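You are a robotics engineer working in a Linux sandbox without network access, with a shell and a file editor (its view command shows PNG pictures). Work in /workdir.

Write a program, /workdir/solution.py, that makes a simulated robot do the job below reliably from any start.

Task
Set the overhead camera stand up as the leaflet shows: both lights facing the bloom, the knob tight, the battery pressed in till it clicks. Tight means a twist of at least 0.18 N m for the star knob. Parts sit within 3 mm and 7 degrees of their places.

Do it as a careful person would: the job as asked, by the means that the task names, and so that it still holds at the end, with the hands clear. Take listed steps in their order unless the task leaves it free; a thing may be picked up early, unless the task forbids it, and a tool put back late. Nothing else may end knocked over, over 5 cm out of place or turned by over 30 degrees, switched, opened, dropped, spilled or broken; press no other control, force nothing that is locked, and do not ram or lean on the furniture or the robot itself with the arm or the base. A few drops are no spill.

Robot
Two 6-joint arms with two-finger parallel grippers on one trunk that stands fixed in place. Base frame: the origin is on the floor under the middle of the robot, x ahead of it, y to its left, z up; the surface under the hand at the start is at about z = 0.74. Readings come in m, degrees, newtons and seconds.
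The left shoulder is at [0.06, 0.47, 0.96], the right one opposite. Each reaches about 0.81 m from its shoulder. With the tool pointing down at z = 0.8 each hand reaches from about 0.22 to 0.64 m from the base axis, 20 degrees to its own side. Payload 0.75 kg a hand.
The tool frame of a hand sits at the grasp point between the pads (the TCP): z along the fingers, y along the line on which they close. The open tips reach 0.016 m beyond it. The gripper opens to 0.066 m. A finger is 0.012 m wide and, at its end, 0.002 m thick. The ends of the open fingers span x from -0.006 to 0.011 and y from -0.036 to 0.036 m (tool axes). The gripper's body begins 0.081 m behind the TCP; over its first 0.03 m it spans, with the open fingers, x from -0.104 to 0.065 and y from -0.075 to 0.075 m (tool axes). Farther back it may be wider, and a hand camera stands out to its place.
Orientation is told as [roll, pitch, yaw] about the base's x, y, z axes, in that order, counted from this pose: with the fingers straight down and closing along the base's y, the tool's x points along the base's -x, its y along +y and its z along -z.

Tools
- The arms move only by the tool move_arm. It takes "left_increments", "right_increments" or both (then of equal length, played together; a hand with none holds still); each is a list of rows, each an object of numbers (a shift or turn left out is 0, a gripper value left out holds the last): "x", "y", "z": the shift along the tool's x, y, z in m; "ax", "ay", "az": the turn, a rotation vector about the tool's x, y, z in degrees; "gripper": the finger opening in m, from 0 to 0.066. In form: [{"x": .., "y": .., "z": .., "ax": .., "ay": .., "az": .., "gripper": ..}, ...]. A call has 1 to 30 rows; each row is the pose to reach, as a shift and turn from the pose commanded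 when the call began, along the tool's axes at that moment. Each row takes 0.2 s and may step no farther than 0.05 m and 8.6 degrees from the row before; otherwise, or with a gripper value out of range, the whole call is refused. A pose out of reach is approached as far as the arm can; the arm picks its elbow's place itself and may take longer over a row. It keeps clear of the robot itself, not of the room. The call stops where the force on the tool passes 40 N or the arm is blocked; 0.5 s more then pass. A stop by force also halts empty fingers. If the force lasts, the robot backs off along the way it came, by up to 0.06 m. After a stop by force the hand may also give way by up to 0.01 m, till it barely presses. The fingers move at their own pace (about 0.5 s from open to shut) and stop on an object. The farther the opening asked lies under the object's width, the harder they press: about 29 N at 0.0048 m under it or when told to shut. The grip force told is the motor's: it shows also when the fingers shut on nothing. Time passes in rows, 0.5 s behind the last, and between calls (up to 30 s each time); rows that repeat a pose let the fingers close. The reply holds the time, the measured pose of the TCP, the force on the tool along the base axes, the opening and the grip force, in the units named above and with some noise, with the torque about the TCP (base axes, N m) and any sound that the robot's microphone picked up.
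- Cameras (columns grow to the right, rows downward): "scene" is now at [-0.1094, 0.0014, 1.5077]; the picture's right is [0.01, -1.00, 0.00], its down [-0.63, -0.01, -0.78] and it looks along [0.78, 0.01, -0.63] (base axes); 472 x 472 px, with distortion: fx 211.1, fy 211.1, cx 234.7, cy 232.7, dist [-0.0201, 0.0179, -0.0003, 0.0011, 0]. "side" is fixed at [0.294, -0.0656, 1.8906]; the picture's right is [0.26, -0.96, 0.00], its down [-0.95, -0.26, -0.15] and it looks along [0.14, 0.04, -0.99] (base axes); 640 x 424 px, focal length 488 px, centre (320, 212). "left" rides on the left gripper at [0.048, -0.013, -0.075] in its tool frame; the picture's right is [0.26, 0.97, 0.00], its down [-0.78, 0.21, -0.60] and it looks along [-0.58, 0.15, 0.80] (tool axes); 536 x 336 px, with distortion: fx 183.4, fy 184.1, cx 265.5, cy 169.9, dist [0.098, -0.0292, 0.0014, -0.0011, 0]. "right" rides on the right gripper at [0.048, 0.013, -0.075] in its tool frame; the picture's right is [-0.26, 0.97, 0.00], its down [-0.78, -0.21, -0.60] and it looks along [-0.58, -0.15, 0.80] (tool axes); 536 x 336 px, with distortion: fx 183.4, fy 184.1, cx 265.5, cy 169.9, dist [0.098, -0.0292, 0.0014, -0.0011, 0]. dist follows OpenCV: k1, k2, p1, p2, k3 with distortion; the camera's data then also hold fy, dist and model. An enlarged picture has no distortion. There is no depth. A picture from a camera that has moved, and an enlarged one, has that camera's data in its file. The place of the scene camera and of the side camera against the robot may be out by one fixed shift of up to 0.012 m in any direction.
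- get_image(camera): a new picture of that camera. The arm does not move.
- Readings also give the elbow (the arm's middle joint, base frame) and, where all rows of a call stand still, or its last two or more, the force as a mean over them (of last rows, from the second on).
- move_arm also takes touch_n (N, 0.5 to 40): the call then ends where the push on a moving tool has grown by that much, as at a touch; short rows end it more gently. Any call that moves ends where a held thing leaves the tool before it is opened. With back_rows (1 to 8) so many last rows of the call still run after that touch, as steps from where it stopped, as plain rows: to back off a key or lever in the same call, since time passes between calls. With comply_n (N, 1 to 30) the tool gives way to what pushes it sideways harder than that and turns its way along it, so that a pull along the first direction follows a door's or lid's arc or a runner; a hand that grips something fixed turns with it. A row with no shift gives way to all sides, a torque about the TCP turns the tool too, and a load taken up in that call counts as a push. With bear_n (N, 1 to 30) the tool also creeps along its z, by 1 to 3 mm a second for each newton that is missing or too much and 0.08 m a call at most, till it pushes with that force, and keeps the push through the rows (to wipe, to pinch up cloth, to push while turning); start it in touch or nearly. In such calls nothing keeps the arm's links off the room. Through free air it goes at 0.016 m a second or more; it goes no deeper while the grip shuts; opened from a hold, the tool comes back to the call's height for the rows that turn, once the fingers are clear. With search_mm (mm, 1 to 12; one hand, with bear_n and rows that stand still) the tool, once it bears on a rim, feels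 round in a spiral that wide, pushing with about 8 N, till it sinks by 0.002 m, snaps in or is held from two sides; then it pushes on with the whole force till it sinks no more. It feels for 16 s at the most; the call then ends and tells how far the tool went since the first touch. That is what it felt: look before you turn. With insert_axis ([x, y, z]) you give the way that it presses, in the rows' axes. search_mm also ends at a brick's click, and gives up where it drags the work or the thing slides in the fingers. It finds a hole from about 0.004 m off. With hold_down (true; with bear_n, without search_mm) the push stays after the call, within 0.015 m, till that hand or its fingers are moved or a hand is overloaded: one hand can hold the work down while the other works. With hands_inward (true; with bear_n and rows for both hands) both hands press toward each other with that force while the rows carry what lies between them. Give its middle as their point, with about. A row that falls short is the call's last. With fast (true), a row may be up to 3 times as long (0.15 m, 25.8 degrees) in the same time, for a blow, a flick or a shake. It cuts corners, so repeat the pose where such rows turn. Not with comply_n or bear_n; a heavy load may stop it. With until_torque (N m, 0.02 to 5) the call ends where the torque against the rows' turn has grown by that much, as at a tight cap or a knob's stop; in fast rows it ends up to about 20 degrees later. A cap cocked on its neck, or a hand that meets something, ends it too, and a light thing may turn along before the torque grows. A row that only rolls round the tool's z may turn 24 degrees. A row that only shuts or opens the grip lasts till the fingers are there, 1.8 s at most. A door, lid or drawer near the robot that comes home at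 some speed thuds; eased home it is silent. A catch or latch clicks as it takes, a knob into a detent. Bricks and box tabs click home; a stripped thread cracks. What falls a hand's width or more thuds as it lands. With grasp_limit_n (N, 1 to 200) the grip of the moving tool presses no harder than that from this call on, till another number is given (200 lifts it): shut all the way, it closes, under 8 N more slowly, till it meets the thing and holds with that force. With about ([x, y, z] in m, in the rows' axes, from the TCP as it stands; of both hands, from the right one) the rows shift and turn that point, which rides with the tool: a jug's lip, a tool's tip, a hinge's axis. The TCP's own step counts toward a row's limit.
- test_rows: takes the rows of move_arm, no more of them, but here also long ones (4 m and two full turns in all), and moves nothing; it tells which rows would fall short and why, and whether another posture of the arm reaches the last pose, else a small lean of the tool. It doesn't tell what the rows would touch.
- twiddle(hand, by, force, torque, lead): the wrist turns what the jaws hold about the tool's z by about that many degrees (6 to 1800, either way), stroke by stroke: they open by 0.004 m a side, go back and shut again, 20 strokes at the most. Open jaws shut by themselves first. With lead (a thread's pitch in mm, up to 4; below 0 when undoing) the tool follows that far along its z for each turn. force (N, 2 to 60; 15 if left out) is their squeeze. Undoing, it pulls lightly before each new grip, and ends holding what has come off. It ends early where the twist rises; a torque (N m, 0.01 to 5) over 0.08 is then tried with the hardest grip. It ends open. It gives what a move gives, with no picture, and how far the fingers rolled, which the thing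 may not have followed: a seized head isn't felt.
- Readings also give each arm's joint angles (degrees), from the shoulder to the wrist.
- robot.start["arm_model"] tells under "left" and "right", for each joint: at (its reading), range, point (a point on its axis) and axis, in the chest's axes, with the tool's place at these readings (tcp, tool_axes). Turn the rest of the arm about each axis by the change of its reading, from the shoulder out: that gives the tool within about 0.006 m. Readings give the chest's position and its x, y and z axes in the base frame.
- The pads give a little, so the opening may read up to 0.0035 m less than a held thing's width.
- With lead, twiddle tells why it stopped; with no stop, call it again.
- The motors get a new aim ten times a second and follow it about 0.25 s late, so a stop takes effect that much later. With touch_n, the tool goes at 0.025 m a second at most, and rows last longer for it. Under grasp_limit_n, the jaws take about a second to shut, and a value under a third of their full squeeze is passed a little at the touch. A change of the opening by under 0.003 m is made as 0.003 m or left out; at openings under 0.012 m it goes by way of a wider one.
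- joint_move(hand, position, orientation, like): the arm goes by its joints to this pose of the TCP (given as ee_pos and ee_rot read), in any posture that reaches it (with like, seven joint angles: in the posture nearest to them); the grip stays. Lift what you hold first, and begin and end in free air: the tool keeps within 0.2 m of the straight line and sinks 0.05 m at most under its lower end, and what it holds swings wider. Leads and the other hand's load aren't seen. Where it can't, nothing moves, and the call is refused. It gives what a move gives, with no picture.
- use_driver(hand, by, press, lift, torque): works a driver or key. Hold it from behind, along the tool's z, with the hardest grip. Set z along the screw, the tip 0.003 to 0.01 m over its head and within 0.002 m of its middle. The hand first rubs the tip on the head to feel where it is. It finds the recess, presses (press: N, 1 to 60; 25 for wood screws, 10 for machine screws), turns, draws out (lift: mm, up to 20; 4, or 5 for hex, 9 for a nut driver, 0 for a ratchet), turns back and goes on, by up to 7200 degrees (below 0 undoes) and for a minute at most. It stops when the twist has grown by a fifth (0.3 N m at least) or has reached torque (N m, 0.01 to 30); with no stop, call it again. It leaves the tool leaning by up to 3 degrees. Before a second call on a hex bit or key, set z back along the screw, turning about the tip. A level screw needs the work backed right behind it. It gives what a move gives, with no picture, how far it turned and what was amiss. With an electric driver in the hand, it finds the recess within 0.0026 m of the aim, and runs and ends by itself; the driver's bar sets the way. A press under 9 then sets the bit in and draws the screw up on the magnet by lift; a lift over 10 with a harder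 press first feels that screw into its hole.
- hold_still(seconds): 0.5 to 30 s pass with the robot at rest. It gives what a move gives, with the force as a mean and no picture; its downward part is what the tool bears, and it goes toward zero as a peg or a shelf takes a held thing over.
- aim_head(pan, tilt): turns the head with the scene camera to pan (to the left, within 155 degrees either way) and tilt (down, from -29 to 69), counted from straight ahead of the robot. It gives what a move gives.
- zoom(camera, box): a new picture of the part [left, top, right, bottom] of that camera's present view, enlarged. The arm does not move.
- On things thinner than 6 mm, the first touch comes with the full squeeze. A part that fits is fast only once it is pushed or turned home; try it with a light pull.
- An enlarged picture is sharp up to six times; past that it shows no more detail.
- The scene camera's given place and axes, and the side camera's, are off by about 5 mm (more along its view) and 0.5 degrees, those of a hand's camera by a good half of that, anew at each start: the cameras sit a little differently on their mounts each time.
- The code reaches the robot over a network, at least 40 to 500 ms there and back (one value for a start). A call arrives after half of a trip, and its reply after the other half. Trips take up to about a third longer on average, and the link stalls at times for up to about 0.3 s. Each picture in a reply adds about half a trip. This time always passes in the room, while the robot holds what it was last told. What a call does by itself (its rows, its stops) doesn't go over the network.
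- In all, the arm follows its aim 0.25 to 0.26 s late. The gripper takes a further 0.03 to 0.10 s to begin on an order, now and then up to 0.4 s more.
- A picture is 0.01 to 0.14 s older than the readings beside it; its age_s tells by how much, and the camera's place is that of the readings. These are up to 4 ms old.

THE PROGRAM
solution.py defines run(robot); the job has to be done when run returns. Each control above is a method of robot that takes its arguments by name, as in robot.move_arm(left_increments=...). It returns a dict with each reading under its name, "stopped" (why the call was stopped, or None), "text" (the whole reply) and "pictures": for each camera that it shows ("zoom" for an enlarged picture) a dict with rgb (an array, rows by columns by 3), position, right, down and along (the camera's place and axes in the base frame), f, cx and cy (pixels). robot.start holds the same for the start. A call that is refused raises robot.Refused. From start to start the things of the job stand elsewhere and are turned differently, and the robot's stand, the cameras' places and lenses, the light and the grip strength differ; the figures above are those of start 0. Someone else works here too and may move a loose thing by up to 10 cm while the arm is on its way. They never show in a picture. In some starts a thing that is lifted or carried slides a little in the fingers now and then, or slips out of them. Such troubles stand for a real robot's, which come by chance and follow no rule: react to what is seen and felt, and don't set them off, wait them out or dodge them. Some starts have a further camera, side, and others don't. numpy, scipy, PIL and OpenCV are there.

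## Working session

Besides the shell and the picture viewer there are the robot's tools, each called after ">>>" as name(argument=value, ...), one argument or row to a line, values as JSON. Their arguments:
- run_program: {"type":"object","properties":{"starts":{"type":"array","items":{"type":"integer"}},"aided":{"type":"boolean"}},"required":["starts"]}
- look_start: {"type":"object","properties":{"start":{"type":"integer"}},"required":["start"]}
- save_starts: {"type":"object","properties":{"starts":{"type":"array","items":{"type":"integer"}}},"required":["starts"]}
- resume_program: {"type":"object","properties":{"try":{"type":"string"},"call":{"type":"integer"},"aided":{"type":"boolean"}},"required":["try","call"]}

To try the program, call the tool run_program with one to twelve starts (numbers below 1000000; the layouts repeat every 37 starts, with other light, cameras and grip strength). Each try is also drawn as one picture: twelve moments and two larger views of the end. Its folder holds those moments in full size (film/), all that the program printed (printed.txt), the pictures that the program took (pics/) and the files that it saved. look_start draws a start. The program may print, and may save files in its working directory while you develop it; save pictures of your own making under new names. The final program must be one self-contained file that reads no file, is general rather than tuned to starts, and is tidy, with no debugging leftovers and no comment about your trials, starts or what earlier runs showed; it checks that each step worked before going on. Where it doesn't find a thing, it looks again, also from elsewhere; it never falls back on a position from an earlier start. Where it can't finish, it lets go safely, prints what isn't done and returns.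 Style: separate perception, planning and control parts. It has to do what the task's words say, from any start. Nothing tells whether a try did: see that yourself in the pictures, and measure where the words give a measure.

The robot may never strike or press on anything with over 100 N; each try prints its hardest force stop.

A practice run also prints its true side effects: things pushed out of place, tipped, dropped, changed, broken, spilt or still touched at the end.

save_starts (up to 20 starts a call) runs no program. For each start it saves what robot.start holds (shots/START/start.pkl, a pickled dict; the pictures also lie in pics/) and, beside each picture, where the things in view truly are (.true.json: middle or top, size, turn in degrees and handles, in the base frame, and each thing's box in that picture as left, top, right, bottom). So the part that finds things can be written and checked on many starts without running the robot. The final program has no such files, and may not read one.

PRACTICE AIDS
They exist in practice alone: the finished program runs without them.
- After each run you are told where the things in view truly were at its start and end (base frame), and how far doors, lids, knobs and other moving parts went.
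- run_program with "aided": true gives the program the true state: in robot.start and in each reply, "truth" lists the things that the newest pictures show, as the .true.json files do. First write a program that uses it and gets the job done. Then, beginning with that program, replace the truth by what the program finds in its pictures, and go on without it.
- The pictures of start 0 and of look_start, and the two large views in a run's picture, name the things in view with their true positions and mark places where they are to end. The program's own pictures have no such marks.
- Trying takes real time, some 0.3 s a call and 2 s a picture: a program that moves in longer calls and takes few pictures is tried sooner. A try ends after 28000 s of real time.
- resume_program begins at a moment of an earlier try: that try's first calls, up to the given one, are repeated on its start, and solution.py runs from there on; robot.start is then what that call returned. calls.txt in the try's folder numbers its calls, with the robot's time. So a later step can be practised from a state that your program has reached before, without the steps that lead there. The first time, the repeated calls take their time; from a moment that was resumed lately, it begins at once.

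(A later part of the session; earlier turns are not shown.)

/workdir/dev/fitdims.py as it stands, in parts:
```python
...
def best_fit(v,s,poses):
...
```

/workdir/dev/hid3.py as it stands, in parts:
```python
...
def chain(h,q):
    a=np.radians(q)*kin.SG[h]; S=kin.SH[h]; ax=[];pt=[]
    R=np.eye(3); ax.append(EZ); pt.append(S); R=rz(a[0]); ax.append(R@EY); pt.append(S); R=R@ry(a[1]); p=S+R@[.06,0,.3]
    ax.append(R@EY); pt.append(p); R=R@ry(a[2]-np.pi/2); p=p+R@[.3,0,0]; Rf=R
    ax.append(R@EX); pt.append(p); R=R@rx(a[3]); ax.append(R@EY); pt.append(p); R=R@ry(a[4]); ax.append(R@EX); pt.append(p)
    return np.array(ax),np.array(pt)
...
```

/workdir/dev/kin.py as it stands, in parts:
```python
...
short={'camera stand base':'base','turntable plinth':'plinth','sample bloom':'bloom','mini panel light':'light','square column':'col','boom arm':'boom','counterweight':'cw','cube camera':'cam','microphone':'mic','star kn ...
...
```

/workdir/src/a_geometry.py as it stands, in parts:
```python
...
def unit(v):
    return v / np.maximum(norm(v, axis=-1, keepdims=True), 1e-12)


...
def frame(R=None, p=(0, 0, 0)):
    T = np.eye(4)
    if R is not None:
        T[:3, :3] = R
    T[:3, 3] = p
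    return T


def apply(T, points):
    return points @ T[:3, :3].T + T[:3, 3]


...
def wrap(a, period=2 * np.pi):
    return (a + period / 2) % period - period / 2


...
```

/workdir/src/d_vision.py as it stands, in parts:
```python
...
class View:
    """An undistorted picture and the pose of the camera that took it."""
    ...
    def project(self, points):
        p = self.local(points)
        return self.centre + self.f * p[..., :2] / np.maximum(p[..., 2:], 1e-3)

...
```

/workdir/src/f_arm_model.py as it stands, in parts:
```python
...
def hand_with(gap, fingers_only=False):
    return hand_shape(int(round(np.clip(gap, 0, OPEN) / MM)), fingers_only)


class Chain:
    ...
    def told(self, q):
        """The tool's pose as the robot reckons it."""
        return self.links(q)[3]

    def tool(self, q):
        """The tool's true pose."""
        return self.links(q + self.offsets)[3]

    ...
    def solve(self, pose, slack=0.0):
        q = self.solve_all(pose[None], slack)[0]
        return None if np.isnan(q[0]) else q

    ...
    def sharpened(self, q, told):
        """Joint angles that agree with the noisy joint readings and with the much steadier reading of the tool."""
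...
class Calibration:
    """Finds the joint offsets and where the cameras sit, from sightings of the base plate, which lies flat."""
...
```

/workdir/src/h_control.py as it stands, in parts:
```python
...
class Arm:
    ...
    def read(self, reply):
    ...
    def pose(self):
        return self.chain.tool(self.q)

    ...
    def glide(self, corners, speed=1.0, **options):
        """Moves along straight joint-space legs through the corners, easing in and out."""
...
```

```bash
cd /workdir && cat dev/core.py dev/mont.py dev/rec.py dev/exp.py dev/fitdims.py dev/param_models.py solution.py tab.py
```

```text
import glob,sys
sys.path.insert(0,'/workdir/dev')
for _f in sorted(glob.glob('/workdir/src/[a-z]_*.py')): exec(compile(open(_f).read(),_f,'exec'))
import pickle
from mont import mont,label,plot
from kin import short
def draw(view,items,im=None,col=(0,255,0),others=()):
    im=(255*(view.rgb/255.)**0.7).astype('u1') if im is None else im
    for shape,pose in items:
        m=EdgeMatch(view,shape,pose,others,3)
        for u,v in m.pixels: cv2.circle(im,(int(round(u*16)),int(round(v*16))),10,col,-1,cv2.LINE_AA,4)
    return im
import pickle,sys,re,cv2,numpy as np
from PIL import Image
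def mont(ims,cols,out='/tmp/a.png',scale=1):
    h=max(i.shape[0] for i in ims); w=max(i.shape[1] for i in ims)
    rows=(len(ims)+cols-1)//cols; W=np.zeros((rows*h,cols*w,3),np.uint8)
    for k,i in enumerate(ims): W[k//cols*h:k//cols*h+i.shape[0],k%cols*w:k%cols*w+i.shape[1]]=i
    if scale!=1: W=cv2.resize(W,None,fx=scale,fy=scale,interpolation=cv2.INTER_AREA)
    Image.fromarray(W).save(out)
def label(im,t):
    im=np.ascontiguousarray(im).copy(); cv2.putText(im,t,(3,14),0,0.45,(0,255,255),1); return im
if __name__=='__main__':
    things,D=pickle.load(open(sys.argv[1]+'/geo.pkl','rb'))
    ims=[label(p['rgb'],t) for t,p,r in D if re.search(sys.argv[2],t)]
    mont(ims,int(sys.argv[3]),scale=float(sys.argv[4]) if len(sys.argv)>4 else 1)
def plot(t,panels,out='/tmp/a.png',w=1300,h=150):
    ims=[]; t=np.asarray(t,float)
    for ys in panels:
        im=np.full((h,w,3),255,'u1'); lo=min(np.min(y) for y in ys); hi=max(np.max(y) for y in ys)+1e-9
        for y,c in zip(ys,((0,0,0),(220,0,0),(0,160,0),(0,0,220))):
            p=np.c_[(t-t[0])/(t[-1]-t[0])*(w-1),(hi-np.asarray(y))/(hi-lo)*(h-10)+5].astype(np.int32); cv2.polylines(im,[p],False,c,1,cv2.LINE_AA)
        cv2.putText(im,'%.2f..%.2f'%(lo,hi),(3,12),0,0.45,(0,0,200),1); im[-1]=128; ims.append(im)
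    Image.fromarray(np.vstack(ims)).save(out)
import pickle
class Rec:
    def __init__(s,robot):
        s.r=robot; s.start=robot.start; s.Refused=robot.Refused; s.log=[]; s.tag=None; s.last=robot.start
    def __getattr__(s,name):
        f=getattr(s.r,name)
        def call(**k):
            r=f(**k)
            if 'left_ee_pos' in r: s.last=r
            s.log.append((name,k,s.tag,{a:b for a,b in r.items() if a!='truth'})); return r
        return call
    def save(s,extra=None): pickle.dump((extra,s.log),open('log.pkl','wb'))
from core import *
from rec import Rec
import fitdims
np.set_printoptions(precision=2,suppress=True,linewidth=200)
K=np.array([1e3,1e3,1e3,57.3,57.3,57.3])
SH=dict(base=base_shape(),plinth=plinth_shape(),bloom=bloom_shape(),light=light_shape(),col=column_shape(),boom=boom_shape(),knob=knob_shape(),cw=weight_shape(),cam=camera_shape(),bat=battery_shape(),mic=microphone_shape())
park={'left':frame(DOWNWARD,[0.25,0.55,1.15]),'right':frame(DOWNWARD,[0.25,-0.5,1.15])}
class X:
    want=None; pinch=[-0.003,0,-0.010]
    def __init__(s,robot,state=None):
        s.robot=robot; s.log=open('log.txt','w'); s.rng=np.random.default_rng(2); s.pics=[]
        if state is None:
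            s.arms={h:Arm(robot,h) for h in HANDS}; s.start=robot.start
        else:
            s.__dict__.update(pickle.load(open(state,'rb')))
            for a in s.arms.values(): a.robot=robot
    def save(s,name):
        for a in s.arms.values(): a.robot=None
        pickle.dump({k:v for k,v in s.__dict__.items() if k not in('robot','log','pics')},open(name+'.pkl','wb'))
        for a in s.arms.values(): a.robot=s.robot
        s.P('saved',name,'calls',len(s.robot.log))
    def P(s,*a): print(*a,file=s.log,flush=True)
    def goto(s,h,M,**k):
        q=s.arms[h].chain.solve(M)
        if q is None: raise Exception('unreachable %s'%M)
        return s.arms[h].glide([q],**k)
    def shot(s,h,Xp,k):
        a=s.arms[h]; p=s.start['pictures'][h]; l=apply(inv(a.pose@a.chain.mount),Xp); u,v=p['cx']+p['f']*l[0]/l[2],p['cy']+p['f']*l[1]/l[2]
        w,hh=536/k/2,336/k/2; u=np.clip(u,w,536-w); v=np.clip(v,hh,336-hh)
        r=s.robot.zoom(camera=h,box=[u-w,v-hh,u+w,v+hh]); V=View.of(r['pictures']['zoom'])
        q=a.chain.sharpened(a.q,V.pose@inv(a.chain.told_mount)); V.pose=a.chain.tool(q)@a.chain.mount; return V,q
    def scene(s,Xp,k=6,cam='scene'):
        p=s.start['pictures'][cam]; V=View.of(p); u,v=V.project(Xp); W,H=V.size; w,hh=W/k/2,H/k/2; u=np.clip(u,w,W-w); v=np.clip(v,hh,H-hh)
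        r=s.robot.zoom(camera=cam,box=[u-w,v-hh,u+w,v+hh]); s.tr=r.get('truth',[]); return View.of(r['pictures']['zoom'])
    def truth(s,name,near=None):
        tr=s.robot.get_image(camera='side')['truth']+s.robot.get_image(camera='scene')['truth']
        L=[t for t in tr if short.get(t['name'])==name]
        return L[0] if near is None else min(L,key=lambda t:norm(np.array(t['centre'])-near))
    def tpose(s,name,near=None):
        t=s.truth(name,near); H=SH[name].corners[:,2].max()
        return frame(rz(t['yaw']*DEG),np.array(t['centre'])-[0,0,H/2])
    def calibrate(s):
        B=s.tpose('base'); c=B[:3,3]+[0,0,0.02]; s.cal=Calibration({h:a.chain for h,a in s.arms.items()},B); s.cal.spreads[30:34]=[1e-3,1e-3,0.5e-3,0.01]
        for h in HANDS: s.goto(h,park[h])
        for h in HANDS:
            n=0; rng=s.rng
            while n<8:
                R=rz(rng.uniform(-3,3))@ry(rng.uniform(-1.0,0.7))@rx(rng.uniform(-.4,.4))@DOWNWARD
                p=c-R@np.array([rng.uniform(-0.02,0.02),0,rng.uniform(0.24,0.3)]); M=frame(R,p)
                if p[2]<1.0 or s.arms[h].chain.solve(M) is None: continue
                n+=1; s.goto(h,M); V,q=s.shot(h,c,2); f=fitdims.best_fit(V,SH['base'],[s.cal.base_pose])
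                if f.support>0.6: s.cal.add(h,q,V,f)
            s.goto(h,park[h])
    def over(s,h,M,z=1.02):
        a=s.arms[h]; p=a.pose
        if p[2,3]<z-0.01:
            for zz in np.arange(z,p[2,3],-0.01):
                q=a.chain.solve(moved(p,(zz-p[2,3])*EZ))
                if q is not None: a.straight(a.chain.tool(q),pace=0.03); break
        for zz in np.arange(max(z,M[2,3]+0.001),M[2,3],-0.01):
            q=a.chain.solve(moved(M,(zz-M[2,3])*EZ))
            if q is not None: a.glide([q]); break
        a.straight(M,pace=0.025)
    def tilted(s,h,p,yaws,lift=0.05,least=0):
        """tool poses at p with closing axis at one of the yaws (of y), least tilt about the closing axis"""
        for t in sorted(np.arange(-80,81,5),key=abs):
            if abs(t)<least: continue
            for y in yaws:
                M=frame(rz(y)@ry(t*DEG)@DOWNWARD,p)
                if all(s.arms[h].chain.solve(moved(M,d*EZ)) is not None for d in (-0.01,lift)): yield M
    def pick(s,h,M,width,limit=200):
        a=s.arms[h]; a.opening=min(OPEN,width+0.02); s.over(h,M@frame(None,[0,0,-0.05])); a.straight(M); a.straight(M)
        s.P('pick err',offset(a.pose,M)*K); a.grip(0,limit); s.P('gap',a.gap,a.reply[h+'_grip_force']); return a.pose
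    def note(s,h,tag):
        a=s.arms[h]; r=a.reply; s.P(tag,'t',r['t'],a.pose[:3,3]*1e3,'F',a.force,'T',a.torque,'gap',a.gap,'|',r['stopped'],'|',r['text'].split('head pan')[1][20:].replace('\n',' '),'|',r['text'].split('t:')[0].replace('\n',' '))
    def search(s,h,bear=10,mm=6,rows=3):
        a=s.arms[h]; ax=(a.pose[:3,:3].T@-EZ).tolist()
        a.read(s.robot.move_arm(**{h+'_increments':[{}]*rows},bear_n=bear,search_mm=mm,insert_axis=ax)); a.forget_aim(); s.note(h,'search')
    def resync(s,h):
        a=s.arms[h]; T=a.chain.told(a.q); rpy=Rotation.from_matrix(T[:3,:3]@DOWNWARD).as_euler('xyz',degrees=True); q0=a.q
        a.read(s.robot.joint_move(hand=h,position=T[:3,3].tolist(),orientation=rpy.tolist(),like=np.insert(a.q*a.chain.signs/DEG,2,0).tolist()))
        s.P('resync',(a.aim-q0)/DEG,(a.q-q0)/DEG); a.aim=q0; s.note(h,'  jm')
    def snap(s,tag,Xp,h=None):
        s.pics.append(label(s.scene(Xp).rgb,tag))
        if h: s.pics.append(label(s.shot(h,Xp,2)[0].rgb,tag))
    def plan(s,h,T,D,c,azs,phis,syms,depth,lift=0.03):
        a=s.arms[h]
        for phi in phis:
          for az in azs:
            for flip in (0,np.pi):
              G=frame(rz(az)@ry(phi*DEG)@DOWNWARD@rz(flip),c)@frame(None,s.pinch); M=T@G
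              if any(a.chain.solve(P) is None for P in (M,moved(M,lift*EZ),M@frame(None,[0,0,-0.05]))): continue
              for sy in syms:
                E=D@frame(rz(sy))@G
                if (s.want is None or (a.chain.solve(E) is not None and s.want(a.chain.solve(E)))) and all(a.chain.solve(P) is not None for P in (E,moved(E,(depth+0.012)*EZ),E@frame(None,[0,0,-0.04]))): return M,E,D@frame(rz(sy))
        raise Exception('no plan')
    def job(s,h,name,T,D,c,w,azs,phis,syms,depth,lift=0.03,limit=200,off=(0,0),release=True,z=1.03):
        a=s.arms[h]; M,E,D=s.plan(h,T,D,np.array(c)*MM,azs,phis,syms,depth,lift); s.P('==',name,'tool z',M[:3,2],E[:3,2])
        s.pick(h,M,w,limit); a.straight(moved(a.pose,lift*EZ),pace=0.006); s.snap(name+' lifted',a.pose[:3,3],h)
        H=moved(E,(depth+0.004)*EZ); s.over(h,H,z); a.straight(H); t=s.truth(name,D[:3,3]); s.P('hover',offset(E,a.pose)*K,t['centre'],t['yaw'],t['tilt'])
        Hh=SH[name].corners[:,2].max(); want=apply(D,np.array([0,0,Hh/2]))
        e=want-t['centre']; e[2]=0; now=a.pose; E=moved(now,e+[off[0]*MM,off[1]*MM,D[2,3]-t['foot_top_z'][0]]); H=moved(E,(depth+0.002)*EZ)
        for i in range(4):
            a.straight(H)
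            if norm(offset(a.pose,H)[:2])<0.5*MM: break
        s.P('settled',i,offset(E,a.pose)*K); s.note(h,'hover')
        a.straight(moved(E,(depth-0.004)*EZ),pace=0.001,learn=False); s.P('down',offset(E,a.pose)*K); s.note(h,'down')
        if offset(E,a.pose)[2]>depth-0.0025 and name!='knob':
            s.search(h,8,3); s.P('after',offset(E,a.pose)*K); a.aim=a.q.copy() if a.reply['stopped'] else a.aim
        if name!='knob':
            a.straight(moved(a.pose,(-offset(E,a.pose)[2]-0.002)*EZ),pace=0.003,learn=False); s.P('home',offset(E,a.pose)*K); s.note(h,'home')
        t=s.truth(name,D[:3,3]); s.P(t['centre'],t['yaw'],t['tilt'],t['foot_top_z'],'want',want*1e3); s.snap(name+' in',D[:3,3],h)
        if release: s.release(h,w); t=s.truth(name,D[:3,3]); s.P('released',t['centre'],t['yaw'],t['tilt'],t['foot_top_z'])
    def release(s,h,w):
        a=s.arms[h]; s.resync(h); a.grip(min(OPEN,w+0.016)); s.note(h,'open'); a.straight(a.pose@frame(None,[0,0,-0.04]),learn=False)

    def look(s,h,name,t):
        a=s.arms[h]; c=np.array(t['centre']); S=SH[name]; Vs=[]
        for yaw in (0,1.2,-1.2):
            for tl in (0,-0.3,0.3,-0.6,0.6):
                R=rz(yaw)@ry(tl)@DOWNWARD; M=frame(R,c-R@np.array([-0.01,0,0.13]))
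                if a.chain.solve(M) is not None: s.over(h,M,0.95); Vs.append(s.shot(h,c,3)[0]); break
        best=[]
        for R0 in (np.eye(3),rx(np.pi/2),rx(-np.pi/2),ry(np.pi/2),ry(-np.pi/2)):
            for k in range(4):
                R=rz(t['yaw']*DEG+k*np.pi/2)@R0; best.append(fit_edges(Vs,S,frame(R,c-R@S.middle),widths=(10,6,3,1.5)))
        f=max(best,key=lambda f:f.support); s.pics+=[draw(V,[(S,f.pose)]) for V in Vs[:2]]; s.P('look',name,f.support,apply(f.pose,S.middle)-c); return f.pose
from core import *
import re
exec(open('/workdir/dev/param_models.py').read())
def cands(t,H):
    c=np.array(t['centre']); out=[]; y=t['yaw']*DEG; k=t['tilt']*DEG
    if t['tilt']==0: Rs=[rz(y)]
    else: Rs=[rz(y)@f(s*k) for f in (rx,ry) for s in (1,-1)]+[rz(y+a)@ry(k)@rz(b) for a in np.arange(8)*np.pi/4 for b in np.arange(4)*np.pi/2]
    return [frame(R,c-R@[0,0,H/2*MM]) for R in Rs]
def best_fit(v,s,poses):
    best=None
    for P in poses:
        # slide in image for a good start
        m=EdgeMatch(v,s,P,(),2)
        if len(m.points)<20: continue
        g=v.smooth; gx=cv2.Sobel(g,-1,1,0)/8; gy=cv2.Sobel(g,-1,0,1)/8
        if not hasattr(v,'G'):
            v.G=[cv2.GaussianBlur(np.minimum(norm(gx*np.cos(a)+gy*np.sin(a),axis=2),12).astype('f4'),(0,0),2) for a in np.arange(8)*np.pi/8]; v.G=np.array(v.G); v.G-=v.G.mean(0)
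        b=np.round(np.arctan2(m.across[:,1],m.across[:,0])/(np.pi/8)).astype(int)%8
        d=np.array(list(itertools.product(range(-75,76,3),repeat=2)))
        uv=np.clip(np.round(m.pixels[None]+d[:,None]).astype(int),0,v.size-1)
        sc=v.G[b[None],uv[...,1],uv[...,0]].mean(1); k=sc.argmax()
        Rr=swing(unit(v.ray(m.pixels.mean(0))),unit(v.ray(m.pixels.mean(0)+d[k])))
        P2=frame(None,v.eye)@frame(Rr)@frame(None,-v.eye)@P
        if best is None: best=[]
        best.append((sc[k],P2))
    if not best: return None
    best.sort(key=lambda a:-a[0])
    return max((fit_edges([v],s,P,widths=(8,5,3,2,1.5)) for _,P in best[:4]),key=lambda f:f.support)
def run(kind,runs,fixed,show=6):
    F=globals()['P_'+kind]; p=dict(globals()['D_'+kind]); s=F(p); obs=[]
    H=max(c[2] for so in s.solids for c in so.corners)/MM
    for r in runs:
        things,D=pickle.load(open(r+'/geo.pkl','rb')); Th=dict(things)
        for tag,pic,rd in D:
            m=re.match(r'(left|right|side|scene)_(%s\d+)'%kind,tag)
            if not m: continue
            v=View.of(pic); t=Th[m[2]]
            t2=[x for x in rd.get('truth',[]) if x['name']==t['name']]
            if t2: t=min(t2,key=lambda x:norm(np.array(x['centre'])-t['centre']))
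            f=best_fit(v,s,cands(t,H))
            if f and f.support>0.35: obs.append([tag,v,f.pose,t,rd,f.support])
    free=[k for k in p if k not in fixed]
    for it,w in enumerate((3,3,2,2,1.5,1.5,1.2)):
        s=F(p); A=np.eye(len(free))*0.3; b=np.zeros(len(free))
        S2=[F({**p,k:p[k]+1e-3}) for k in free]
        for o in obs:
            v=o[1]; f=fit_edges([v],s,o[2],widths=(w,)); o[2]=f.pose; o[5]=f.support
            m=EdgeMatch(v,s,f.pose,(),2.5*w); e,tr=m.residuals(f.pose,w); J=m.jacobian(f.pose)
            eye=apply(inv(f.pose),v.eye); p0,_=s.edges(eye)
            idx=[np.argmin(norm(p0-q,axis=1)) for q in m.points]; K=[]
            for s2 in S2:
                p1,_=s2.edges(eye)
                K.append(np.zeros(len(idx)) if len(p1)!=len(p0) else ((v.project(apply(f.pose,p1[idx]))-m.pixels)*m.across).sum(1)/1e-3)
            K=np.array(K).T; K[np.abs(K)>50]=0; W=tr
            K2=K-J@np.linalg.solve((J.T*W)@J+np.eye(6)*1,(J.T*W)@K)
            A+=(K2.T*W)@K2; b+=(K2.T*W)@e
        d=np.linalg.solve(A,b)
        for k,x in zip(free,d): p[k]+=x
    sd=np.sqrt(np.diag(inv(A)))
    print(kind,len(obs),'views, support %.2f:'%np.mean([o[5] for o in obs]),' '.join(f'{k}={p[k]:.2f}'+('?' if x>0.25 else '') for k,x in zip(free,sd)))
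    return F(p),obs
if __name__=='__main__':
    runs=sorted(glob.glob('/workdir/runs/*/geo.pkl')); runs=[r[:-8] for r in runs]
    FX=dict(base='L W',boom='L',light='H',cam='L',bat='L',mic='H',cw='H',plinth='d',knob='H a',col='w h')
    ims=[]; ALL={}
    for k in sys.argv[1:]:
        s,obs=run(k,runs,FX[k].split())
        hs=sorted([o for o in obs if o[0][0] in 'lr'],key=lambda o:-o[5])
        ALL[k]=[(o[0],o[1].pose,o[2],o[3],o[4],o[5]) for o in obs]
        ims+=[label(draw(o[1],[(s,o[2])]),o[0]+' %.2f'%o[5]) for o in hs[:1]]
    mont(ims,3,scale=0.9); pickle.dump(ALL,open('/tmp/obs.pkl','wb'))
# parametric kit for dimension fitting; frames: z=0 at the bottom of the bounding box
def P_base(p):
    s=Shape(4).box((p['L'],p['W']),(0,p['t']),'plate',foot=False)
    s.spacing=2*MM
    s.box((p['so'],p['so']),(p['t'],p['sh']),'dark',(0,p['sy']),foot=False).rectangle((p['si'],p['si']),p['sh'],(0,p['sy']))
    for k in (-1,1):
        s.box((p['lw'],p['ll']),(p['t'],p['lh']),'dark',(k*p['lx'],p['ly']),foot=False).rectangle((p['slw'],p['sll']),p['lh'],(k*p['lx'],p['ly']))
    s.cylinder(p['pd'],(p['t'],p['ph']),'steel',(0,p['py']),rims=(1,))
    s.spacing=8*MM
    for i in range(-5,6): s.line((i*p['gx'],-86,p['t']),(i*p['gx'],86,p['t'])) if 0 else None
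    return s
D_base=dict(L=250,W=190,t=10,so=36,sh=45,sy=65,si=21.5,lw=23,ll=31,lh=26,lx=96,ly=-40,slw=5.3,sll=13.3,pd=8,ph=17,py=-40)
def P_boom(p):
    s=Shape(3).box((p['W'],p['L']),(0,p['t']),'blue'); s.spacing=2*MM
    for k in (-1,1): s.box((p['W'],p['rw']),(p['t'],p['rh']),'blue',(0,p['cy']+k*p['ro']),foot=False)
    s.circle(p['cd'],p['t'],(0,p['cy'])).circle(p['md'],p['t'],(0,p['my'])).rectangle((p['sq'],p['sq']),p['t'],(0,p['sy']))
    s.cylinder(p['pd'],(p['t'],p['ph']),'steel',(0,p['py']),rims=(1,))
    return s
D_boom=dict(W=48,L=205,t=12,rw=4,rh=18,cy=-77.5,ro=20.7,cd=25.5,md=7.5,my=-25,sq=13.5,sy=27.5,pd=7,ph=28,py=82.5)
def P_light(p):
    s=Shape(1.5).box((p['tt'],p['tw']),(0,p['th']),'steel').box((p['ct'],p['cw']),(p['th'],p['ch']),'dark').cylinder(p['sd'],(p['ch'],p['hb']),'steel',rims=())
    s.soft_box((p['ht'],p['hw']),(p['hb'],p['H']),p['r'],'dark')
    x=p['ht']/2+p['px']; s.loop([(x,-p['pw']/2,p['p0']),(x,p['pw']/2,p['p0']),(x,p['pw']/2,p['p1']),(x,-p['pw']/2,p['p1'])])
    return s
D_light=dict(tt=4,tw=12,th=14,ct=14,cw=20,ch=18,sd=7,hb=54,H=94,ht=16,hw=46,r=2.5,px=0.0,pw=40,p0=57,p1=91)
def P_cam(p):
    s=Shape().box((p['L'],p['W']),(p['b'],p['H']),'white').cylinder(p['ld'],(0,p['b']),'dark',(p['lx'],0)).rectangle((p['bl'],p['bw']),p['H'])
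    y=-p['W']/2; s.loop([(-p['vw']/2,y,p['v0']),(p['vw']/2,y,p['v0']),(p['vw']/2,y,p['v1']),(-p['vw']/2,y,p['v1'])])
    return s
D_cam=dict(L=52,W=36,b=10,H=46,ld=23,lx=0,bl=29,bw=15,vw=40,v0=16,v1=40)
def P_bat(p): return Shape(1.5).box((p['L'],p['W']),(0,p['c']),'teal').box((p['L'],p['W']),(p['c'],p['H']),'dark',foot=False)
D_bat=dict(L=28,W=14,c=25,H=31)
def P_mic(p): return Shape(1.5).turned([(p['d0'],0),(p['pd'],p['z0']),(p['pd'],p['ph'])],'steel',rims=(0,)).cylinder(p['bd'],(p['ph'],p['bh']),'dark',rims=(0,)).turned([(p['f0'],p['bh']),(p['fd'],p['f1']),(p['fd'],p['f2']),(p['f3d'],p['f3']),(p['f4d'],p['H'])],'dark',rims=(0,-1))
D_mic=dict(d0=4,z0=2,pd=6,ph=10,bd=13,bh=32,f0=17,fd=21,f1=34,f2=52,f3d=17,f3=57,f4d=8,H=60)
def P_cw(p): return Shape().cylinder(p['d'],(0,p['H']),'brass').circle(p['h'],0).circle(p['h'],p['H'])
D_cw=dict(d=36,H=20,h=8.5)
def P_plinth(p): return Shape(3).cylinder(p['d'],(0,p['H']),'white').circle(p['h'],p['H'])
D_plinth=dict(d=56,H=20,h=5.5)
def P_knob(p):
    a=np.arange(6)*np.pi/3+p['a']*DEG
    return Shape(1.5).cylinder(p['d'],(0,p['h']),'red').prism([(p['R']*np.cos(t),p['R']*np.sin(t)) for t in a],(p['h'],p['H']),'red')
D_knob=dict(d=22,h=14,H=27,R=16,a=0)
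def P_col(p): return Shape(3).box((p['w'],p['w']),(0,p['h']),'mirror').box((p['s'],p['s']),(p['h'],p['sh']),'steel',foot=False).cylinder(p['d'],(p['sh'],p['H']),'steel',rims=(1,))
D_col=dict(w=20,h=150,s=12,sh=160,d=6,H=175)
import sys; sys.path.insert(0,'/workdir/dev')
from exp import *
def run(robot):
    robot=Rec(robot); out={}; x=X(robot,'/workdir/runs/013_start9/s3.pkl')
    try: go(x,out)
    finally:
        robot.save(out)
        if x.pics: mont(x.pics,6,'m.png',0.55)
def go(x,out):
    L,Rr=x.arms['left'],x.arms['right']; L.read(x.robot.start); L.opening=0; x.resync('left')
    def roll(deg,step,**k):
        n=int(np.ceil(abs(deg)/step)); rows=[{'az':deg*(i+1)/n,'gripper':L.opening} for i in range(n)]
        L.read(x.robot.move_arm(left_increments=rows,**k))
        if L.reply['stopped']: L.aim=L.q.copy()
        else: L.aim=L.aim+deg*DEG*np.eye(6)[5]
    def tr(): t=x.truth('knob'); return t['centre'],t['yaw'],t['tilt'],t['foot_top_z'],x.truth('boom')['tilt']
    for i in range(8):
        L.grip(0.046); roll(-60*int((L.q[5]/DEG+170)/60),23); L.grip(0,12); x.note('left','shut')
        roll(300,15,until_torque=0.12); x.note('left','turn'); x.P(L.q[5]/DEG,tr())
        if L.reply['stopped']: break
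    L.grip(0,200)
    for i in range(14):
        roll(1.5,0.5); x.note('left','more'); x.P('  ',L.q[5]/DEG,(L.aim[5]-L.q[5])/DEG,tr())
        if abs(L.torque[2])>0.45: break
    x.snap('tw',L.pose[:3,3],'left'); x.release('left',0.04); x.over('left',park['left'],1.1); x.save('s4'); x.P(x.robot.get_image(camera='side')['truth'][-3:])
import json,glob,pickle
from collections import defaultdict
short={'camera stand base':'base','turntable plinth':'plinth','sample bloom':'bloom','mini panel light':'light','square column':'col','boom arm':'boom','counterweight':'cw','cube camera':'cam','microphone':'mic','star knob':'knob','camera battery':'bat','stand parts board':'B1','camera gear board':'B2'}
def truth(s):
    T={}
    for f in sorted(glob.glob(f'shots/{s}/pics/*.true.json')):
        for t in json.load(open(f))['things']:
            T[(t['name'],tuple(t['centre']))]=t
    return list(T.values())
if __name__=='__main__':
    by=defaultdict(list)
    for s in range(37):
        for t in truth(s): by[short.get(t['name'],t['name'])].append((s,t))
    for k,v in by.items():
        print(k, set(tuple(t['size']) for s,t in v), set(a for s,t in v for a in t))
        print('  '+' | '.join(f"{s}:{t['centre'][0]*1000:.0f},{t['centre'][1]*1000:.0f},{t['centre'][2]*1000:.0f} y{t['yaw']:.0f}"+(f" t{t['tilt']}" if t['tilt'] else '') for s,t in v))
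```

View /workdir/start0/pics/000_scene.png

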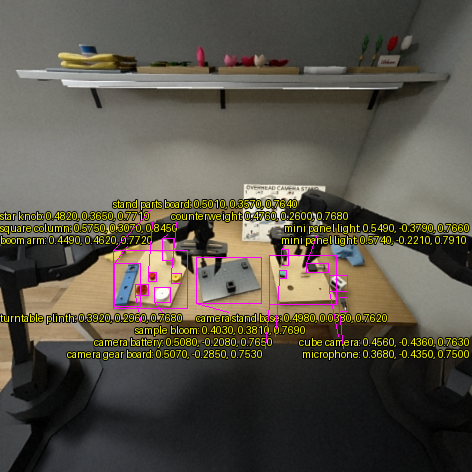

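```bash
cd /workdir && ls runs runs/006_start29 shots/0 shots/0/pics && python3 - <<'E'
import json,pickle
print(json.dumps(json.load(open('shots/0/pics/'+sorted(__import__('os').listdir('shots/0/pics'))[-1])))[:1500])
s=pickle.load(open('shots/0/start.pkl','rb')); print(s.keys()); print({k:(v if k!='rgb' else v.shape) for k,v in s['pictures']['scene'].items()})
E
cat dev/kin.py | head -60; cat dev/rect.py
```

```text
runs:
003_start0
005_start29
006_start10
006_start29
007_start18
007_start55
007_start9
008_start22
008_start34
009_start22
009_start34
010_start9
011_start9
012_start9
013_start9
014_start9
015_start9

runs/006_start29:
calls.txt
film
film.png
geo.pkl
pics
printed.txt
solution.py

shots/0:
pics
start.pkl

shots/0/pics:
000_left.json
000_left.png
000_left.true.json
000_right.json
000_right.png
000_right.true.json
000_scene.json
000_scene.png
000_scene.true.json
000_side.json
000_side.png
000_side.true.json
{"time_s": 0.0, "things": [{"name": "camera stand base", "centre": [0.498, 0.038, 0.762], "size": [0.25, 0.19, 0.045], "yaw": 106.0, "tilt": 0, "foot_top_z": [0.74, 0.785], "box": [248, 149, 353, 229]}, {"name": "turntable plinth", "centre": [0.392, 0.296, 0.768], "size": [0.056, 0.056, 0.02], "yaw": -98.0, "tilt": 0, "foot_top_z": [0.758, 0.778], "box": [168, 188, 194, 213]}, {"name": "sample bloom", "centre": [0.403, 0.381, 0.769], "size": [0.046, 0.046, 0.048], "yaw": -98.0, "tilt": 0, "foot_top_z": [0.745, 0.793], "box": [135, 175, 157, 195]}, {"name": "mini panel light", "centre": [0.574, -0.221, 0.791], "size": [0.016, 0.046, 0.094], "yaw": -87.0, "tilt": 0, "foot_top_z": [0.744, 0.838], "box": [411, 169, 426, 193]}, {"name": "mini panel light", "centre": [0.549, -0.379, 0.766], "size": [0.016, 0.046, 0.094], "yaw": 138.0, "tilt": 90, "foot_top_z":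 [0.758, 0.774], "box": [456, 199, 498, 222]}, {"name": "square column", "centre": [0.575, 0.307, 0.845], "size": [0.02, 0.02, 0.175], "yaw": -98.0, "tilt": 0, "foot_top_z": [0.758, 0.933], "box": [179, 100, 205, 130]}, {"name": "boom arm", "centre": [0.449, 0.462, 0.772], "size": [0.048, 0.205, 0.028], "yaw": 97.0, "tilt": 0, "foot_top_z": [0.758, 0.786], "box": [103, 116, 142, 203]}, {"name": "counterweight", "centre": [0.476, 0.26, 0.768], "size": [0.037, 0.037, 0.02], "yaw": 136.0, "tilt": 0, "foot_top_z": [0.758, 0.778], "box": [198, 162, 216, 180]}, {"name": "cube camera", "centre": [0.456, -0.436, 0.763], "size": [0.052
dict_keys(['stopped', 'text', 't', 'left_ee_pos', 'left_ee_rot', 'left_force', 'left_torque', 'left_finger_gap', 'left_grip_force', 'left_joint angles', 'left_elbow', 'right_ee_pos', 'right_ee_rot', 'right_force', 'right_torque', 'right_finger_gap', 'right_grip_force', 'right_joint angles', 'right_elbow', 'chest position', 'chest axes', 'head pan, tilt', 'pictures', 'arm_model'])
{'position': array([-1.0940e-01,  1.4000e-03,  1.5077e+00]), 'right': array([ 0.0147, -0.9999,  0.    ]), 'down': array([-0.6313, -0.0093, -0.7755]), 'along': array([ 0.7754,  0.0114, -0.6314]), 'f': 211.1, 'cx': 234.7, 'cy': 232.7, 'fy': 211.1, 'dist': array([-0.0201,  0.0179, -0.0003,  0.0011,  0.    ]), 'model': 'radial', 'age_s': 0.024, 'rgb': (472, 472, 3)}
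import numpy as np, pickle, cv2
from scipy.spatial.transform import Rotation as Rot
R0=np.diag([-1.,1,-1])
def rpy2R(r): return Rot.from_euler('xyz',r,degrees=True).as_matrix()@R0
def R2rpy(R): return Rot.from_matrix(R@R0).as_euler('xyz',degrees=True)
def Rx(a): c,s=np.cos(a),np.sin(a); return np.array([[1,0,0],[0,c,-s],[0,s,c]])
def Ry(a): c,s=np.cos(a),np.sin(a); return np.array([[c,0,s],[0,1,0],[-s,0,c]])
def Rz(a): c,s=np.cos(a),np.sin(a); return np.array([[c,-s,0],[s,c,0],[0,0,1]])
def T(R=np.eye(3),p=(0,0,0)):
    M=np.eye(4); M[:3,:3]=R; M[:3,3]=p; return M
SG={'left':np.array([-1,1,1,-1,1,-1.]),'right':np.ones(6)}
SH={'left':np.array([0.06,0.47,0.96]),'right':np.array([0.06,-0.47,0.96])}
RT=np.array([[0,0,1],[0,1,0],[-1,0,0.]])
def fk(h,q):
    a=np.radians(q)*SG[h]
    R=Rz(a[0])@Ry(a[1]); p=SH[h]+R@[0.06,0,0.3]
    R=R@Ry(a[2]-np.pi/2); p=p+R@[0.3,0,0]
    R=R@Rx(a[3])@Ry(a[4])@Rx(a[5]); p=p+R@[0.2,0,0]
    return T(R@RT,p)
LO=np.array([-175,-104,2,-175,-105,-175.]); HI=np.array([175,70,178,175,126,175.])
def ik(h,M):
    w=M[:3,3]-0.2*M[:3,2]-SH[h]
    a0=np.arctan2(w[1],w[0]); r=np.hypot(w[0],w[1]); d=np.hypot(r,w[2]); L=np.hypot(.06,.3)
    if d>L+.3-1e-4: return []
    b=np.arccos((L*L+d*d-.09)/(2*L*d)); c=np.arccos((L*L+.09-d*d)/(2*L*.3))
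    a1=np.arctan2(r,w[2])-b-np.arctan2(.06,.3); a2=np.pi-c+np.arctan2(.06,.3)
    W=(Rz(a0)@Ry(a1+a2-np.pi/2)).T@M[:3,:3]@RT.T
    out=[]
    for s in (1,-1):
        a4=s*np.arccos(np.clip(W[0,0],-1,1)); a3=np.arctan2(s*W[1,0],-s*W[2,0]); a5=np.arctan2(s*W[0,1],s*W[0,2])
        q=np.degrees([a0,a1,a2,a3,a4,a5])*SG[h]
        if (q>LO).all() and (q<HI).all(): out.append(q)
    return out
def q6(r,h): return np.delete(np.array(r[h+'_joint angles']),2)
def q7(q): return [float(v) for v in np.insert(q,2,0)]
def pose(r,h): return T(rpy2R(r[h+'_ee_rot']),r[h+'_ee_pos'])
def proj(p,X):
    Q=np.asarray(X)-p['position']; z=Q@p['along']; x=Q@p['right']/z; y=Q@p['down']/z
    if 'dist' in p:
        k1,k2,p1,p2,k3=p['dist']; r2=x*x+y*y; g=1+k1*r2+k2*r2*r2
        x,y=x*g+2*p1*x*y+p2*(r2+2*x*x),y*g+p1*(r2+2*y*y)+2*p2*x*y
    return np.stack([p['cx']+p['f']*x,p['cy']+p.get('fy',p['f'])*y],-1)
short={'camera stand base':'base','turntable plinth':'plinth','sample bloom':'bloom','mini panel light':'light','square column':'col','boom arm':'boom','counterweight':'cw','cube camera':'cam','microphone':'mic','star knob':'knob','camera battery':'bat','stand parts board':'B1','camera gear board':'B2'}
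if __name__=='__main__':
    for s in range(4):
        d=pickle.load(open(f'/workdir/shots/{s}/start.pkl','rb'))
        for h in SG:
            M=fk(h,q6(d,h)); P=pose(d,h)
            print(np.round((M[:3,3]-P[:3,3])*1000,1),np.round(Rot.from_matrix(M[:3,:3].T@P[:3,:3]).as_rotvec(degrees=True),2),np.round(ik(h,M)[0]-q6(d,h),3))
            p=d['pictures'][h]; C=T(np.stack([p['right'],p['down'],p['along']],1),p['position']); print(np.round(np.linalg.inv(M)@C,4)[:3].tolist())
import sys; sys.path.insert(0,'/workdir/dev')
from kin import *; from mont import *
def rect(p,c,yaw,z,hx,hy,res=0.00025,step=0.01):
    xs=np.arange(-hx,hx,res); ys=np.arange(hy,-hy,-res); X,Y=np.meshgrid(xs,ys)
    P=np.stack([X,Y,0*X],-1)@Rz(np.radians(yaw)).T+[c[0],c[1],z]
    uv=proj(p,P).astype('f4'); im=cv2.remap(p['rgb'],uv[...,0]-.5,uv[...,1]-.5,cv2.INTER_CUBIC)
    im=(255*(im/255.)**0.7).astype('u1')
    for x in np.arange(-20,21)*step:
        if abs(x)<hx: u=int(round((x+hx)/res)); cv2.line(im,(u,0),(u,8),(0,255,0)); cv2.putText(im,'%d'%round(x*1000),(u-8,20),0,0.33,(0,255,0))
        if abs(x)<hy: v=int(round((hy-x)/res)); cv2.line(im,(0,v),(8,v),(0,255,0)); cv2.putText(im,'%d'%round(x*1000),(9,v+3),0,0.33,(0,255,0))
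    return im
if __name__=='__main__':
    things,D=pickle.load(open('runs/006_start29/geo.pkl','rb')); P={t:p for t,p,r in D}; Th=dict(things)
    a=rect(P['side_base0'],Th['base0']['centre'],Th['base0']['yaw'],0.75,0.15,0.115,0.0003)
    b=rect(P['side_boom6'],Th['boom6']['centre'],Th['boom6']['yaw']+90,0.77,0.125,0.045,0.00025)
    Image.fromarray(np.vstack([a[:,:1000],b[:,:1000]])).save('/tmp/a.png')
    print(P['side_base0']['position'],Th['boom6'])
    things,D=pickle.load(open('runs/006_start10/geo.pkl','rb'))
    mont([label(p['rgb'],t) for t,p,r in D if re.search('^(left|right)_(cam|light3|cw|mic).*_[012]$',t)],3,'/tmp/b.png',0.85)
```

```bash
cd /workdir && df -h . | tail -1; du -sh runs; ls runs/015_start9/pics | head; cat runs/015_start9/pics/$(ls runs/015_start9/pics | grep zoom | grep json | head -1); head -5 runs/015_start9/calls.txt | cut -c1-200; python3 - <<'E'
import pickle
e,L=pickle.load(open('runs/015_start9/log.pkl','rb'))
for n,k,t,r in L:
    if n=='zoom': print(k,{a:(b if a!='rgb' else b.shape) for a,b in r['pictures']['zoom'].items()}, list(r))
print([ (n,r['text'][:600]) for n,k,t,r in L if n=='joint_move'][0])
E
```

```text
/dev/vda        252G  2.4G   79G   3% /
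789M	runs
293_side.json
293_side.png
294_scene.json
294_scene.png
295_side.json
295_side.png
296_scene.json
296_scene.png
301_side.json
301_side.png
{"position": [-0.1159, 0.0047, 1.4963], "right": [0.0516, -0.9987, 0.0], "down": [-0.7196, -0.0372, -0.6934], "along": [0.6925, 0.0358, -0.7205], "f": 1298.0, "cx": 270.0, "cy": 155.0, "age_s": 0.04}1 0.1 s get_image
2 0.2 s get_image
3 3.9 s move_arm
4 7.7 s move_arm
5 12.5 s move_arm
{'camera': 'scene', 'box': [np.float64(189.719889632844), np.float64(206.82201788645116), np.float64(268.3865562995107), np.float64(285.4886845531178)]} {'position': array([-0.1159,  0.0047,  1.4963]), 'right': array([ 0.0516, -0.9987,  0.    ]), 'down': array([-0.7196, -0.0372, -0.6934]), 'along': array([ 0.6925,  0.0358, -0.7205]), 'f': 1298.0, 'cx': 270.0, 'cy': 155.0, 'age_s': 0.04, 'rgb': (472, 472, 3)} ['stopped', 'text', '5.99 times; it has an f, cx and cy of its own', 'pictures']
{'camera': 'left', 'box': [np.float64(131.83553020541444), np.float64(76.80523183479141), np.float64(399.83553020541444), np.float64(244.8052318347914)]} {'position': array([0.377 , 0.0829, 1.0136]), 'right': array([ 0.8749, -0.4841,  0.0131]), 'down': array([-0.4156, -0.7367,  0.5335]), 'along': array([-0.2486, -0.4722, -0.8457]), 'f': 370.5, 'cx': 266.9, 'cy': 183.4, 'age_s': 0.019, 'rgb': (332, 536, 3)} ['stopped', 'text', '2.02 times; it has an f, cx and cy of its own', 'pictures']
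('joint_move', 't: 421.9\nleft_ee_pos: [0.3553, 0.0435, 0.9476]\nleft_ee_rot: [-2.8, 3.0, 171.1]\nleft_force: [0.0, 1.4, 6.7]\nleft_torque: [-0.06, 0.09, 0.01]\nleft_finger_gap: 0.0305\nleft_grip_force: 32.5\nleft_joint angles: [56.9, 34.7, 0.0, 60.3, -4.2, 85.0, -131.6]\nleft_elbow: [0.1799, 0.2859, 1.1729]\nright_ee_pos: [0.2457, -0.4875, 1.1513]\nright_ee_rot: [7.0, -1.2, 1.3]\nright_force: [-0.3, 0.1, 0.3]\nright_torque: [-0.03, -0.01, -0.01]\nright_finger_gap: 0.0659\nright_grip_force: 0.1\nright_joint angles: [-12.9, -29.5, 0.0, 100.2, 7.5, 109.8, -11.9]\nright_elbow: [-0.034, -0.448, 1.2499]\nchest position: [-0.0001, ')
```

```bash
cd /workdir && cat > dev/collect.py <<'E'
from core import *
import fitdims
def pack(p):
    p=dict(p); p['rgb']=cv2.imencode('.png',p['rgb'])[1]; return p
def unpack(p):
    p=dict(p); p['rgb']=cv2.imdecode(p['rgb'],1); return p
def collect(robot):
    arms={h:Arm(robot,h) for h in HANDS}; st=robot.start; rng=np.random.default_rng(int(st['left_ee_pos'][0]*1e4))
    out=dict(start={k:v for k,v in st.items() if k!='pictures'},pics={k:pack(p) for k,p in st['pictures'].items()},lags=[],tiles=[],cal=[],looks=[])
    def jm(h,q):
        a=arms[h]; T=a.chain.told(q); rpy=Rotation.from_matrix(T[:3,:3]@DOWNWARD).as_euler('xyz',degrees=True); q0=a.q
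        a.read(robot.joint_move(hand=h,position=T[:3,3].tolist(),orientation=rpy.tolist(),like=np.insert(q*a.chain.signs/DEG,2,0).tolist())); a.aim=q
        out['lags'].append((h,'jm',q0,q,a.q))
    def go(h,q):
        a=arms[h]; q0=a.q; ok=a.glide([q],learn=False); out['lags'].append((h,'g' if ok else 'stop',q0,a.aim,a.q))
    park={'left':frame(DOWNWARD,[0.25,0.55,1.15]),'right':frame(DOWNWARD,[0.25,-0.5,1.15])}
    for h in HANDS: jm(h,arms[h].chain.solve(park[h]))
    out['head']=robot.aim_head(pan=0,tilt=50)['text']
    r=robot.get_image(camera='scene'); P=r['pictures']['scene']; out['scene']=pack(P); V=View.of(P)
    def truth(rs):
        T={}
        for r in rs:
            for t in r.get('truth',[]): T[(t['name'],tuple(t['centre']))]=t
        return list(T.values())
    rs=[r]; c=np.array([[x,y,z] for x,z in((0.18,0.74),(0.78,0.74),(0.66,0.95)) for y in (-0.62,0.62)]); uv=V.project(c); lo,hi=uv.min(0),uv.max(0); w=472/6
    for v in np.linspace(lo[1],hi[1]-w,2):
        for u in np.linspace(lo[0],hi[0]-w,5):
            r=robot.zoom(camera='scene',box=[float(u),float(v),float(u+w),float(v+w)]); out['tiles'].append(pack(r['pictures']['zoom'])); rs.append(r)
    out['truth']=TR=truth(rs)
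    def shot(h,X,k):
        a=arms[h]; p=st['pictures'][h]; l=apply(inv(a.pose@a.chain.mount),X); u,v=p['cx']+p['f']*l[0]/l[2],p['cy']+p['f']*l[1]/l[2]
        w,hh=536/k/2,336/k/2; u=float(np.clip(u,w,536-w)); v=float(np.clip(v,hh,336-hh))
        r=robot.zoom(camera=h,box=[u-w,v-hh,u+w,v+hh]); V=View.of(r['pictures']['zoom'])
        q=a.chain.sharpened(a.q,V.pose@inv(a.chain.told_mount)); V.pose=a.chain.tool(q)@a.chain.mount; return V,q,pack(r['pictures']['zoom']),r.get('truth',[])
    t=[t for t in TR if short.get(t['name'])=='base'][0]; B=frame(rz(t['yaw']*DEG),[*t['centre'][:2],TABLE]); c=B[:3,3]+[0,0,0.02]
    cal=Calibration({h:a.chain for h,a in arms.items()},B); cal.spreads[30:34]=[1e-3,1e-3,0.5e-3,0.01]
    for h in HANDS:
        a=arms[h]; n=0
        while n<7:
            R=rz(rng.uniform(-3,3))@ry(rng.uniform(-1.0,0.7))@rx(rng.uniform(-.4,.4))@DOWNWARD
            p=c-R@np.array([rng.uniform(-0.02,0.02),0,rng.uniform(0.24,0.3)]); q=a.chain.solve(frame(R,p))
            if p[2]<1.0 or q is None: continue
            n+=1; go(h,q); V,q,pic,_=shot(h,c,2); out['cal'].append((h,q,pic)); f=fitdims.best_fit(V,KINDS['base'].shape,[cal.base_pose])
            if f and f.support>0.6: cal.add(h,q,V,f)
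        for i,t in enumerate(TR):
            if short.get(t['name']) in (None,'base','B1','B2') or (t['centre'][1]>0)!=(h=='left'): continue
            X=np.array(t['centre']); az=rng.uniform(-3,3); k=0
            for tr in range(600):
                a0=az+k*2.1+rng.normal()*tr/150; R=rz(a0)@ry(rng.uniform(-0.9,0.9))@rx(rng.uniform(-.6,.6))@DOWNWARD
                M=frame(R,X-R@np.array([0.02,0,rng.uniform(0.17,0.24)])); q=a.chain.solve(M); d=unit(apply(M,a.chain.mount[:3,3])-X)
                if q is None or M[2,3]<0.975 or d[2]>0.93 or abs(wrap(np.arctan2(d[1],d[0])-az-k*2.1))>0.4+tr/200: continue
                if min(apply(a.chain.tool(p),hand_with(OPEN).corners)[:,2].min() for p in np.linspace(a.q,q,9))<0.955: continue
                go(h,q); V,q,pic,t2=shot(h,X,2.5 if short[t['name']] in('boom','col') else 4); out['looks'].append((i,h,q,pic,t2)); k+=1
                if k==2: break
        go(h,a.chain.solve(park[h]))
    out['values']=cal.values
    pickle.dump(out,open('survey.pkl','wb'))
E
cat > solution.py <<'E'
import sys; sys.path.insert(0,'/workdir/dev')
from collect import collect as run
E
python3 -c "
import sys; sys.path.insert(0,'dev'); import collect"
```

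```text
(no output)
```

>>> run_program(
  starts=[10,8],
  aided=true,
)

```text
start 10: the program ran to its end; ended at 175 s after 69 calls; force stops 0; side effects: none; picture: runs/016_start10/film.png
truly, at the start (base frame, m): camera stand base middle [0.527, -0.025, 0.762], turned -17.0 degrees; turntable plinth middle [0.358, 0.274, 0.768], turned -87.0 degrees; sample bloom middle [0.354, 0.359, 0.769], turned -87.0 degrees; mini panel light middle [0.432, -0.241, 0.766], turned -68.0 degrees; mini panel light middle [0.559, -0.466, 0.748], turned 27.0 degrees; square column middle [0.536, 0.318, 0.845], turned -87.0 degrees; boom arm middle [0.383, 0.496, 0.762], turned -87.0 degrees; counterweight middle [0.611, 0.328, 0.759], turned -5.0 degrees; cube camera middle [0.297, -0.32, 0.758], turned -38.0 degrees; microphone middle [0.504, -0.473, 0.754], turned -82.0 degrees; star knob middle [0.412, 0.349, 0.771], turned 67.0 degrees; camera battery middle [0.356, -0.421, 0.765], turned 146.0 degrees; camera gear board middle [0.473, -0.311, 0.753], turned -85.0 degrees; stand parts board middle [0.454, 0.354, 0.764], turned -87.0 degrees; camera stand leaflet middle [0.801, -0.306, 0.873], turned -90.0 degrees
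truly, at the end (base frame, m): camera stand base middle [0.527, -0.025, 0.762], turned -17.0 degrees; turntable plinth middle [0.358, 0.274, 0.768], turned -87.0 degrees; sample bloom middle [0.354, 0.359, 0.769], turned -87.0 degrees; mini panel light middle [0.432, -0.241, 0.766], turned -68.0 degrees; mini panel light middle [0.559, -0.466, 0.748], turned 27.0 degrees; square column middle [0.536, 0.318, 0.845], turned -87.0 degrees; boom arm middle [0.383, 0.496, 0.762], turned -87.0 degrees; counterweight middle [0.611, 0.328, 0.759], turned -5.0 degrees; cube camera middle [0.297, -0.32, 0.758], turned -38.0 degrees; microphone middle [0.504, -0.473, 0.754], turned -82.0 degrees; star knob middle [0.412, 0.349, 0.771], turned 67.0 degrees; camera battery middle [0.356, -0.421, 0.765], turned 146.0 degrees

start 8: the program ran to its end; ended at 220 s after 86 calls; force stops 0; side effects: none; picture: runs/016_start8/film.png
truly, at the start (base frame, m): camera stand base middle [0.526, -0.049, 0.762], turned 174.0 degrees; turntable plinth middle [0.371, 0.171, 0.768], turned -78.0 degrees; sample bloom middle [0.354, 0.254, 0.769], turned -78.0 degrees; mini panel light middle [0.447, -0.608, 0.748], turned 83.0 degrees; mini panel light middle [0.494, -0.64, 0.758], turned 8.0 degrees; square column middle [0.541, 0.241, 0.845], turned -78.0 degrees; boom arm middle [0.436, 0.342, 0.772], turned -78.0 degrees; counterweight middle [0.46, 0.218, 0.768], turned -25.0 degrees; cube camera middle [0.31, -0.373, 0.765], turned -157.0 degrees; microphone middle [0.502, -0.536, 0.75], turned -109.0 degrees; star knob middle [0.454, 0.281, 0.771], turned 127.0 degrees; camera battery middle [0.372, -0.477, 0.765], turned 14.0 degrees; camera gear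 board middle [0.455, -0.4, 0.753], turned -90.0 degrees; stand parts board middle [0.454, 0.264, 0.764], turned -78.0 degrees
truly, at the end (base frame, m): camera stand base middle [0.526, -0.049, 0.762], turned 174.0 degrees; turntable plinth middle [0.371, 0.171, 0.768], turned -78.0 degrees; sample bloom middle [0.354, 0.254, 0.769], turned -78.0 degrees; mini panel light middle [0.447, -0.608, 0.748], turned 83.0 degrees; mini panel light middle [0.494, -0.64, 0.758], turned 8.0 degrees; square column middle [0.541, 0.241, 0.845], turned -78.0 degrees; boom arm middle [0.436, 0.342, 0.772], turned -78.0 degrees; counterweight middle [0.46, 0.218, 0.768], turned -25.0 degrees; cube camera middle [0.31, -0.373, 0.765], turned -157.0 degrees; microphone middle [0.502, -0.536, 0.75], turned -109.0 degrees; star knob middle [0.454, 0.281, 0.771], turned 127.0 degrees; camera battery middle [0.372, -0.477, 0.765], turned 14.0 degrees
```

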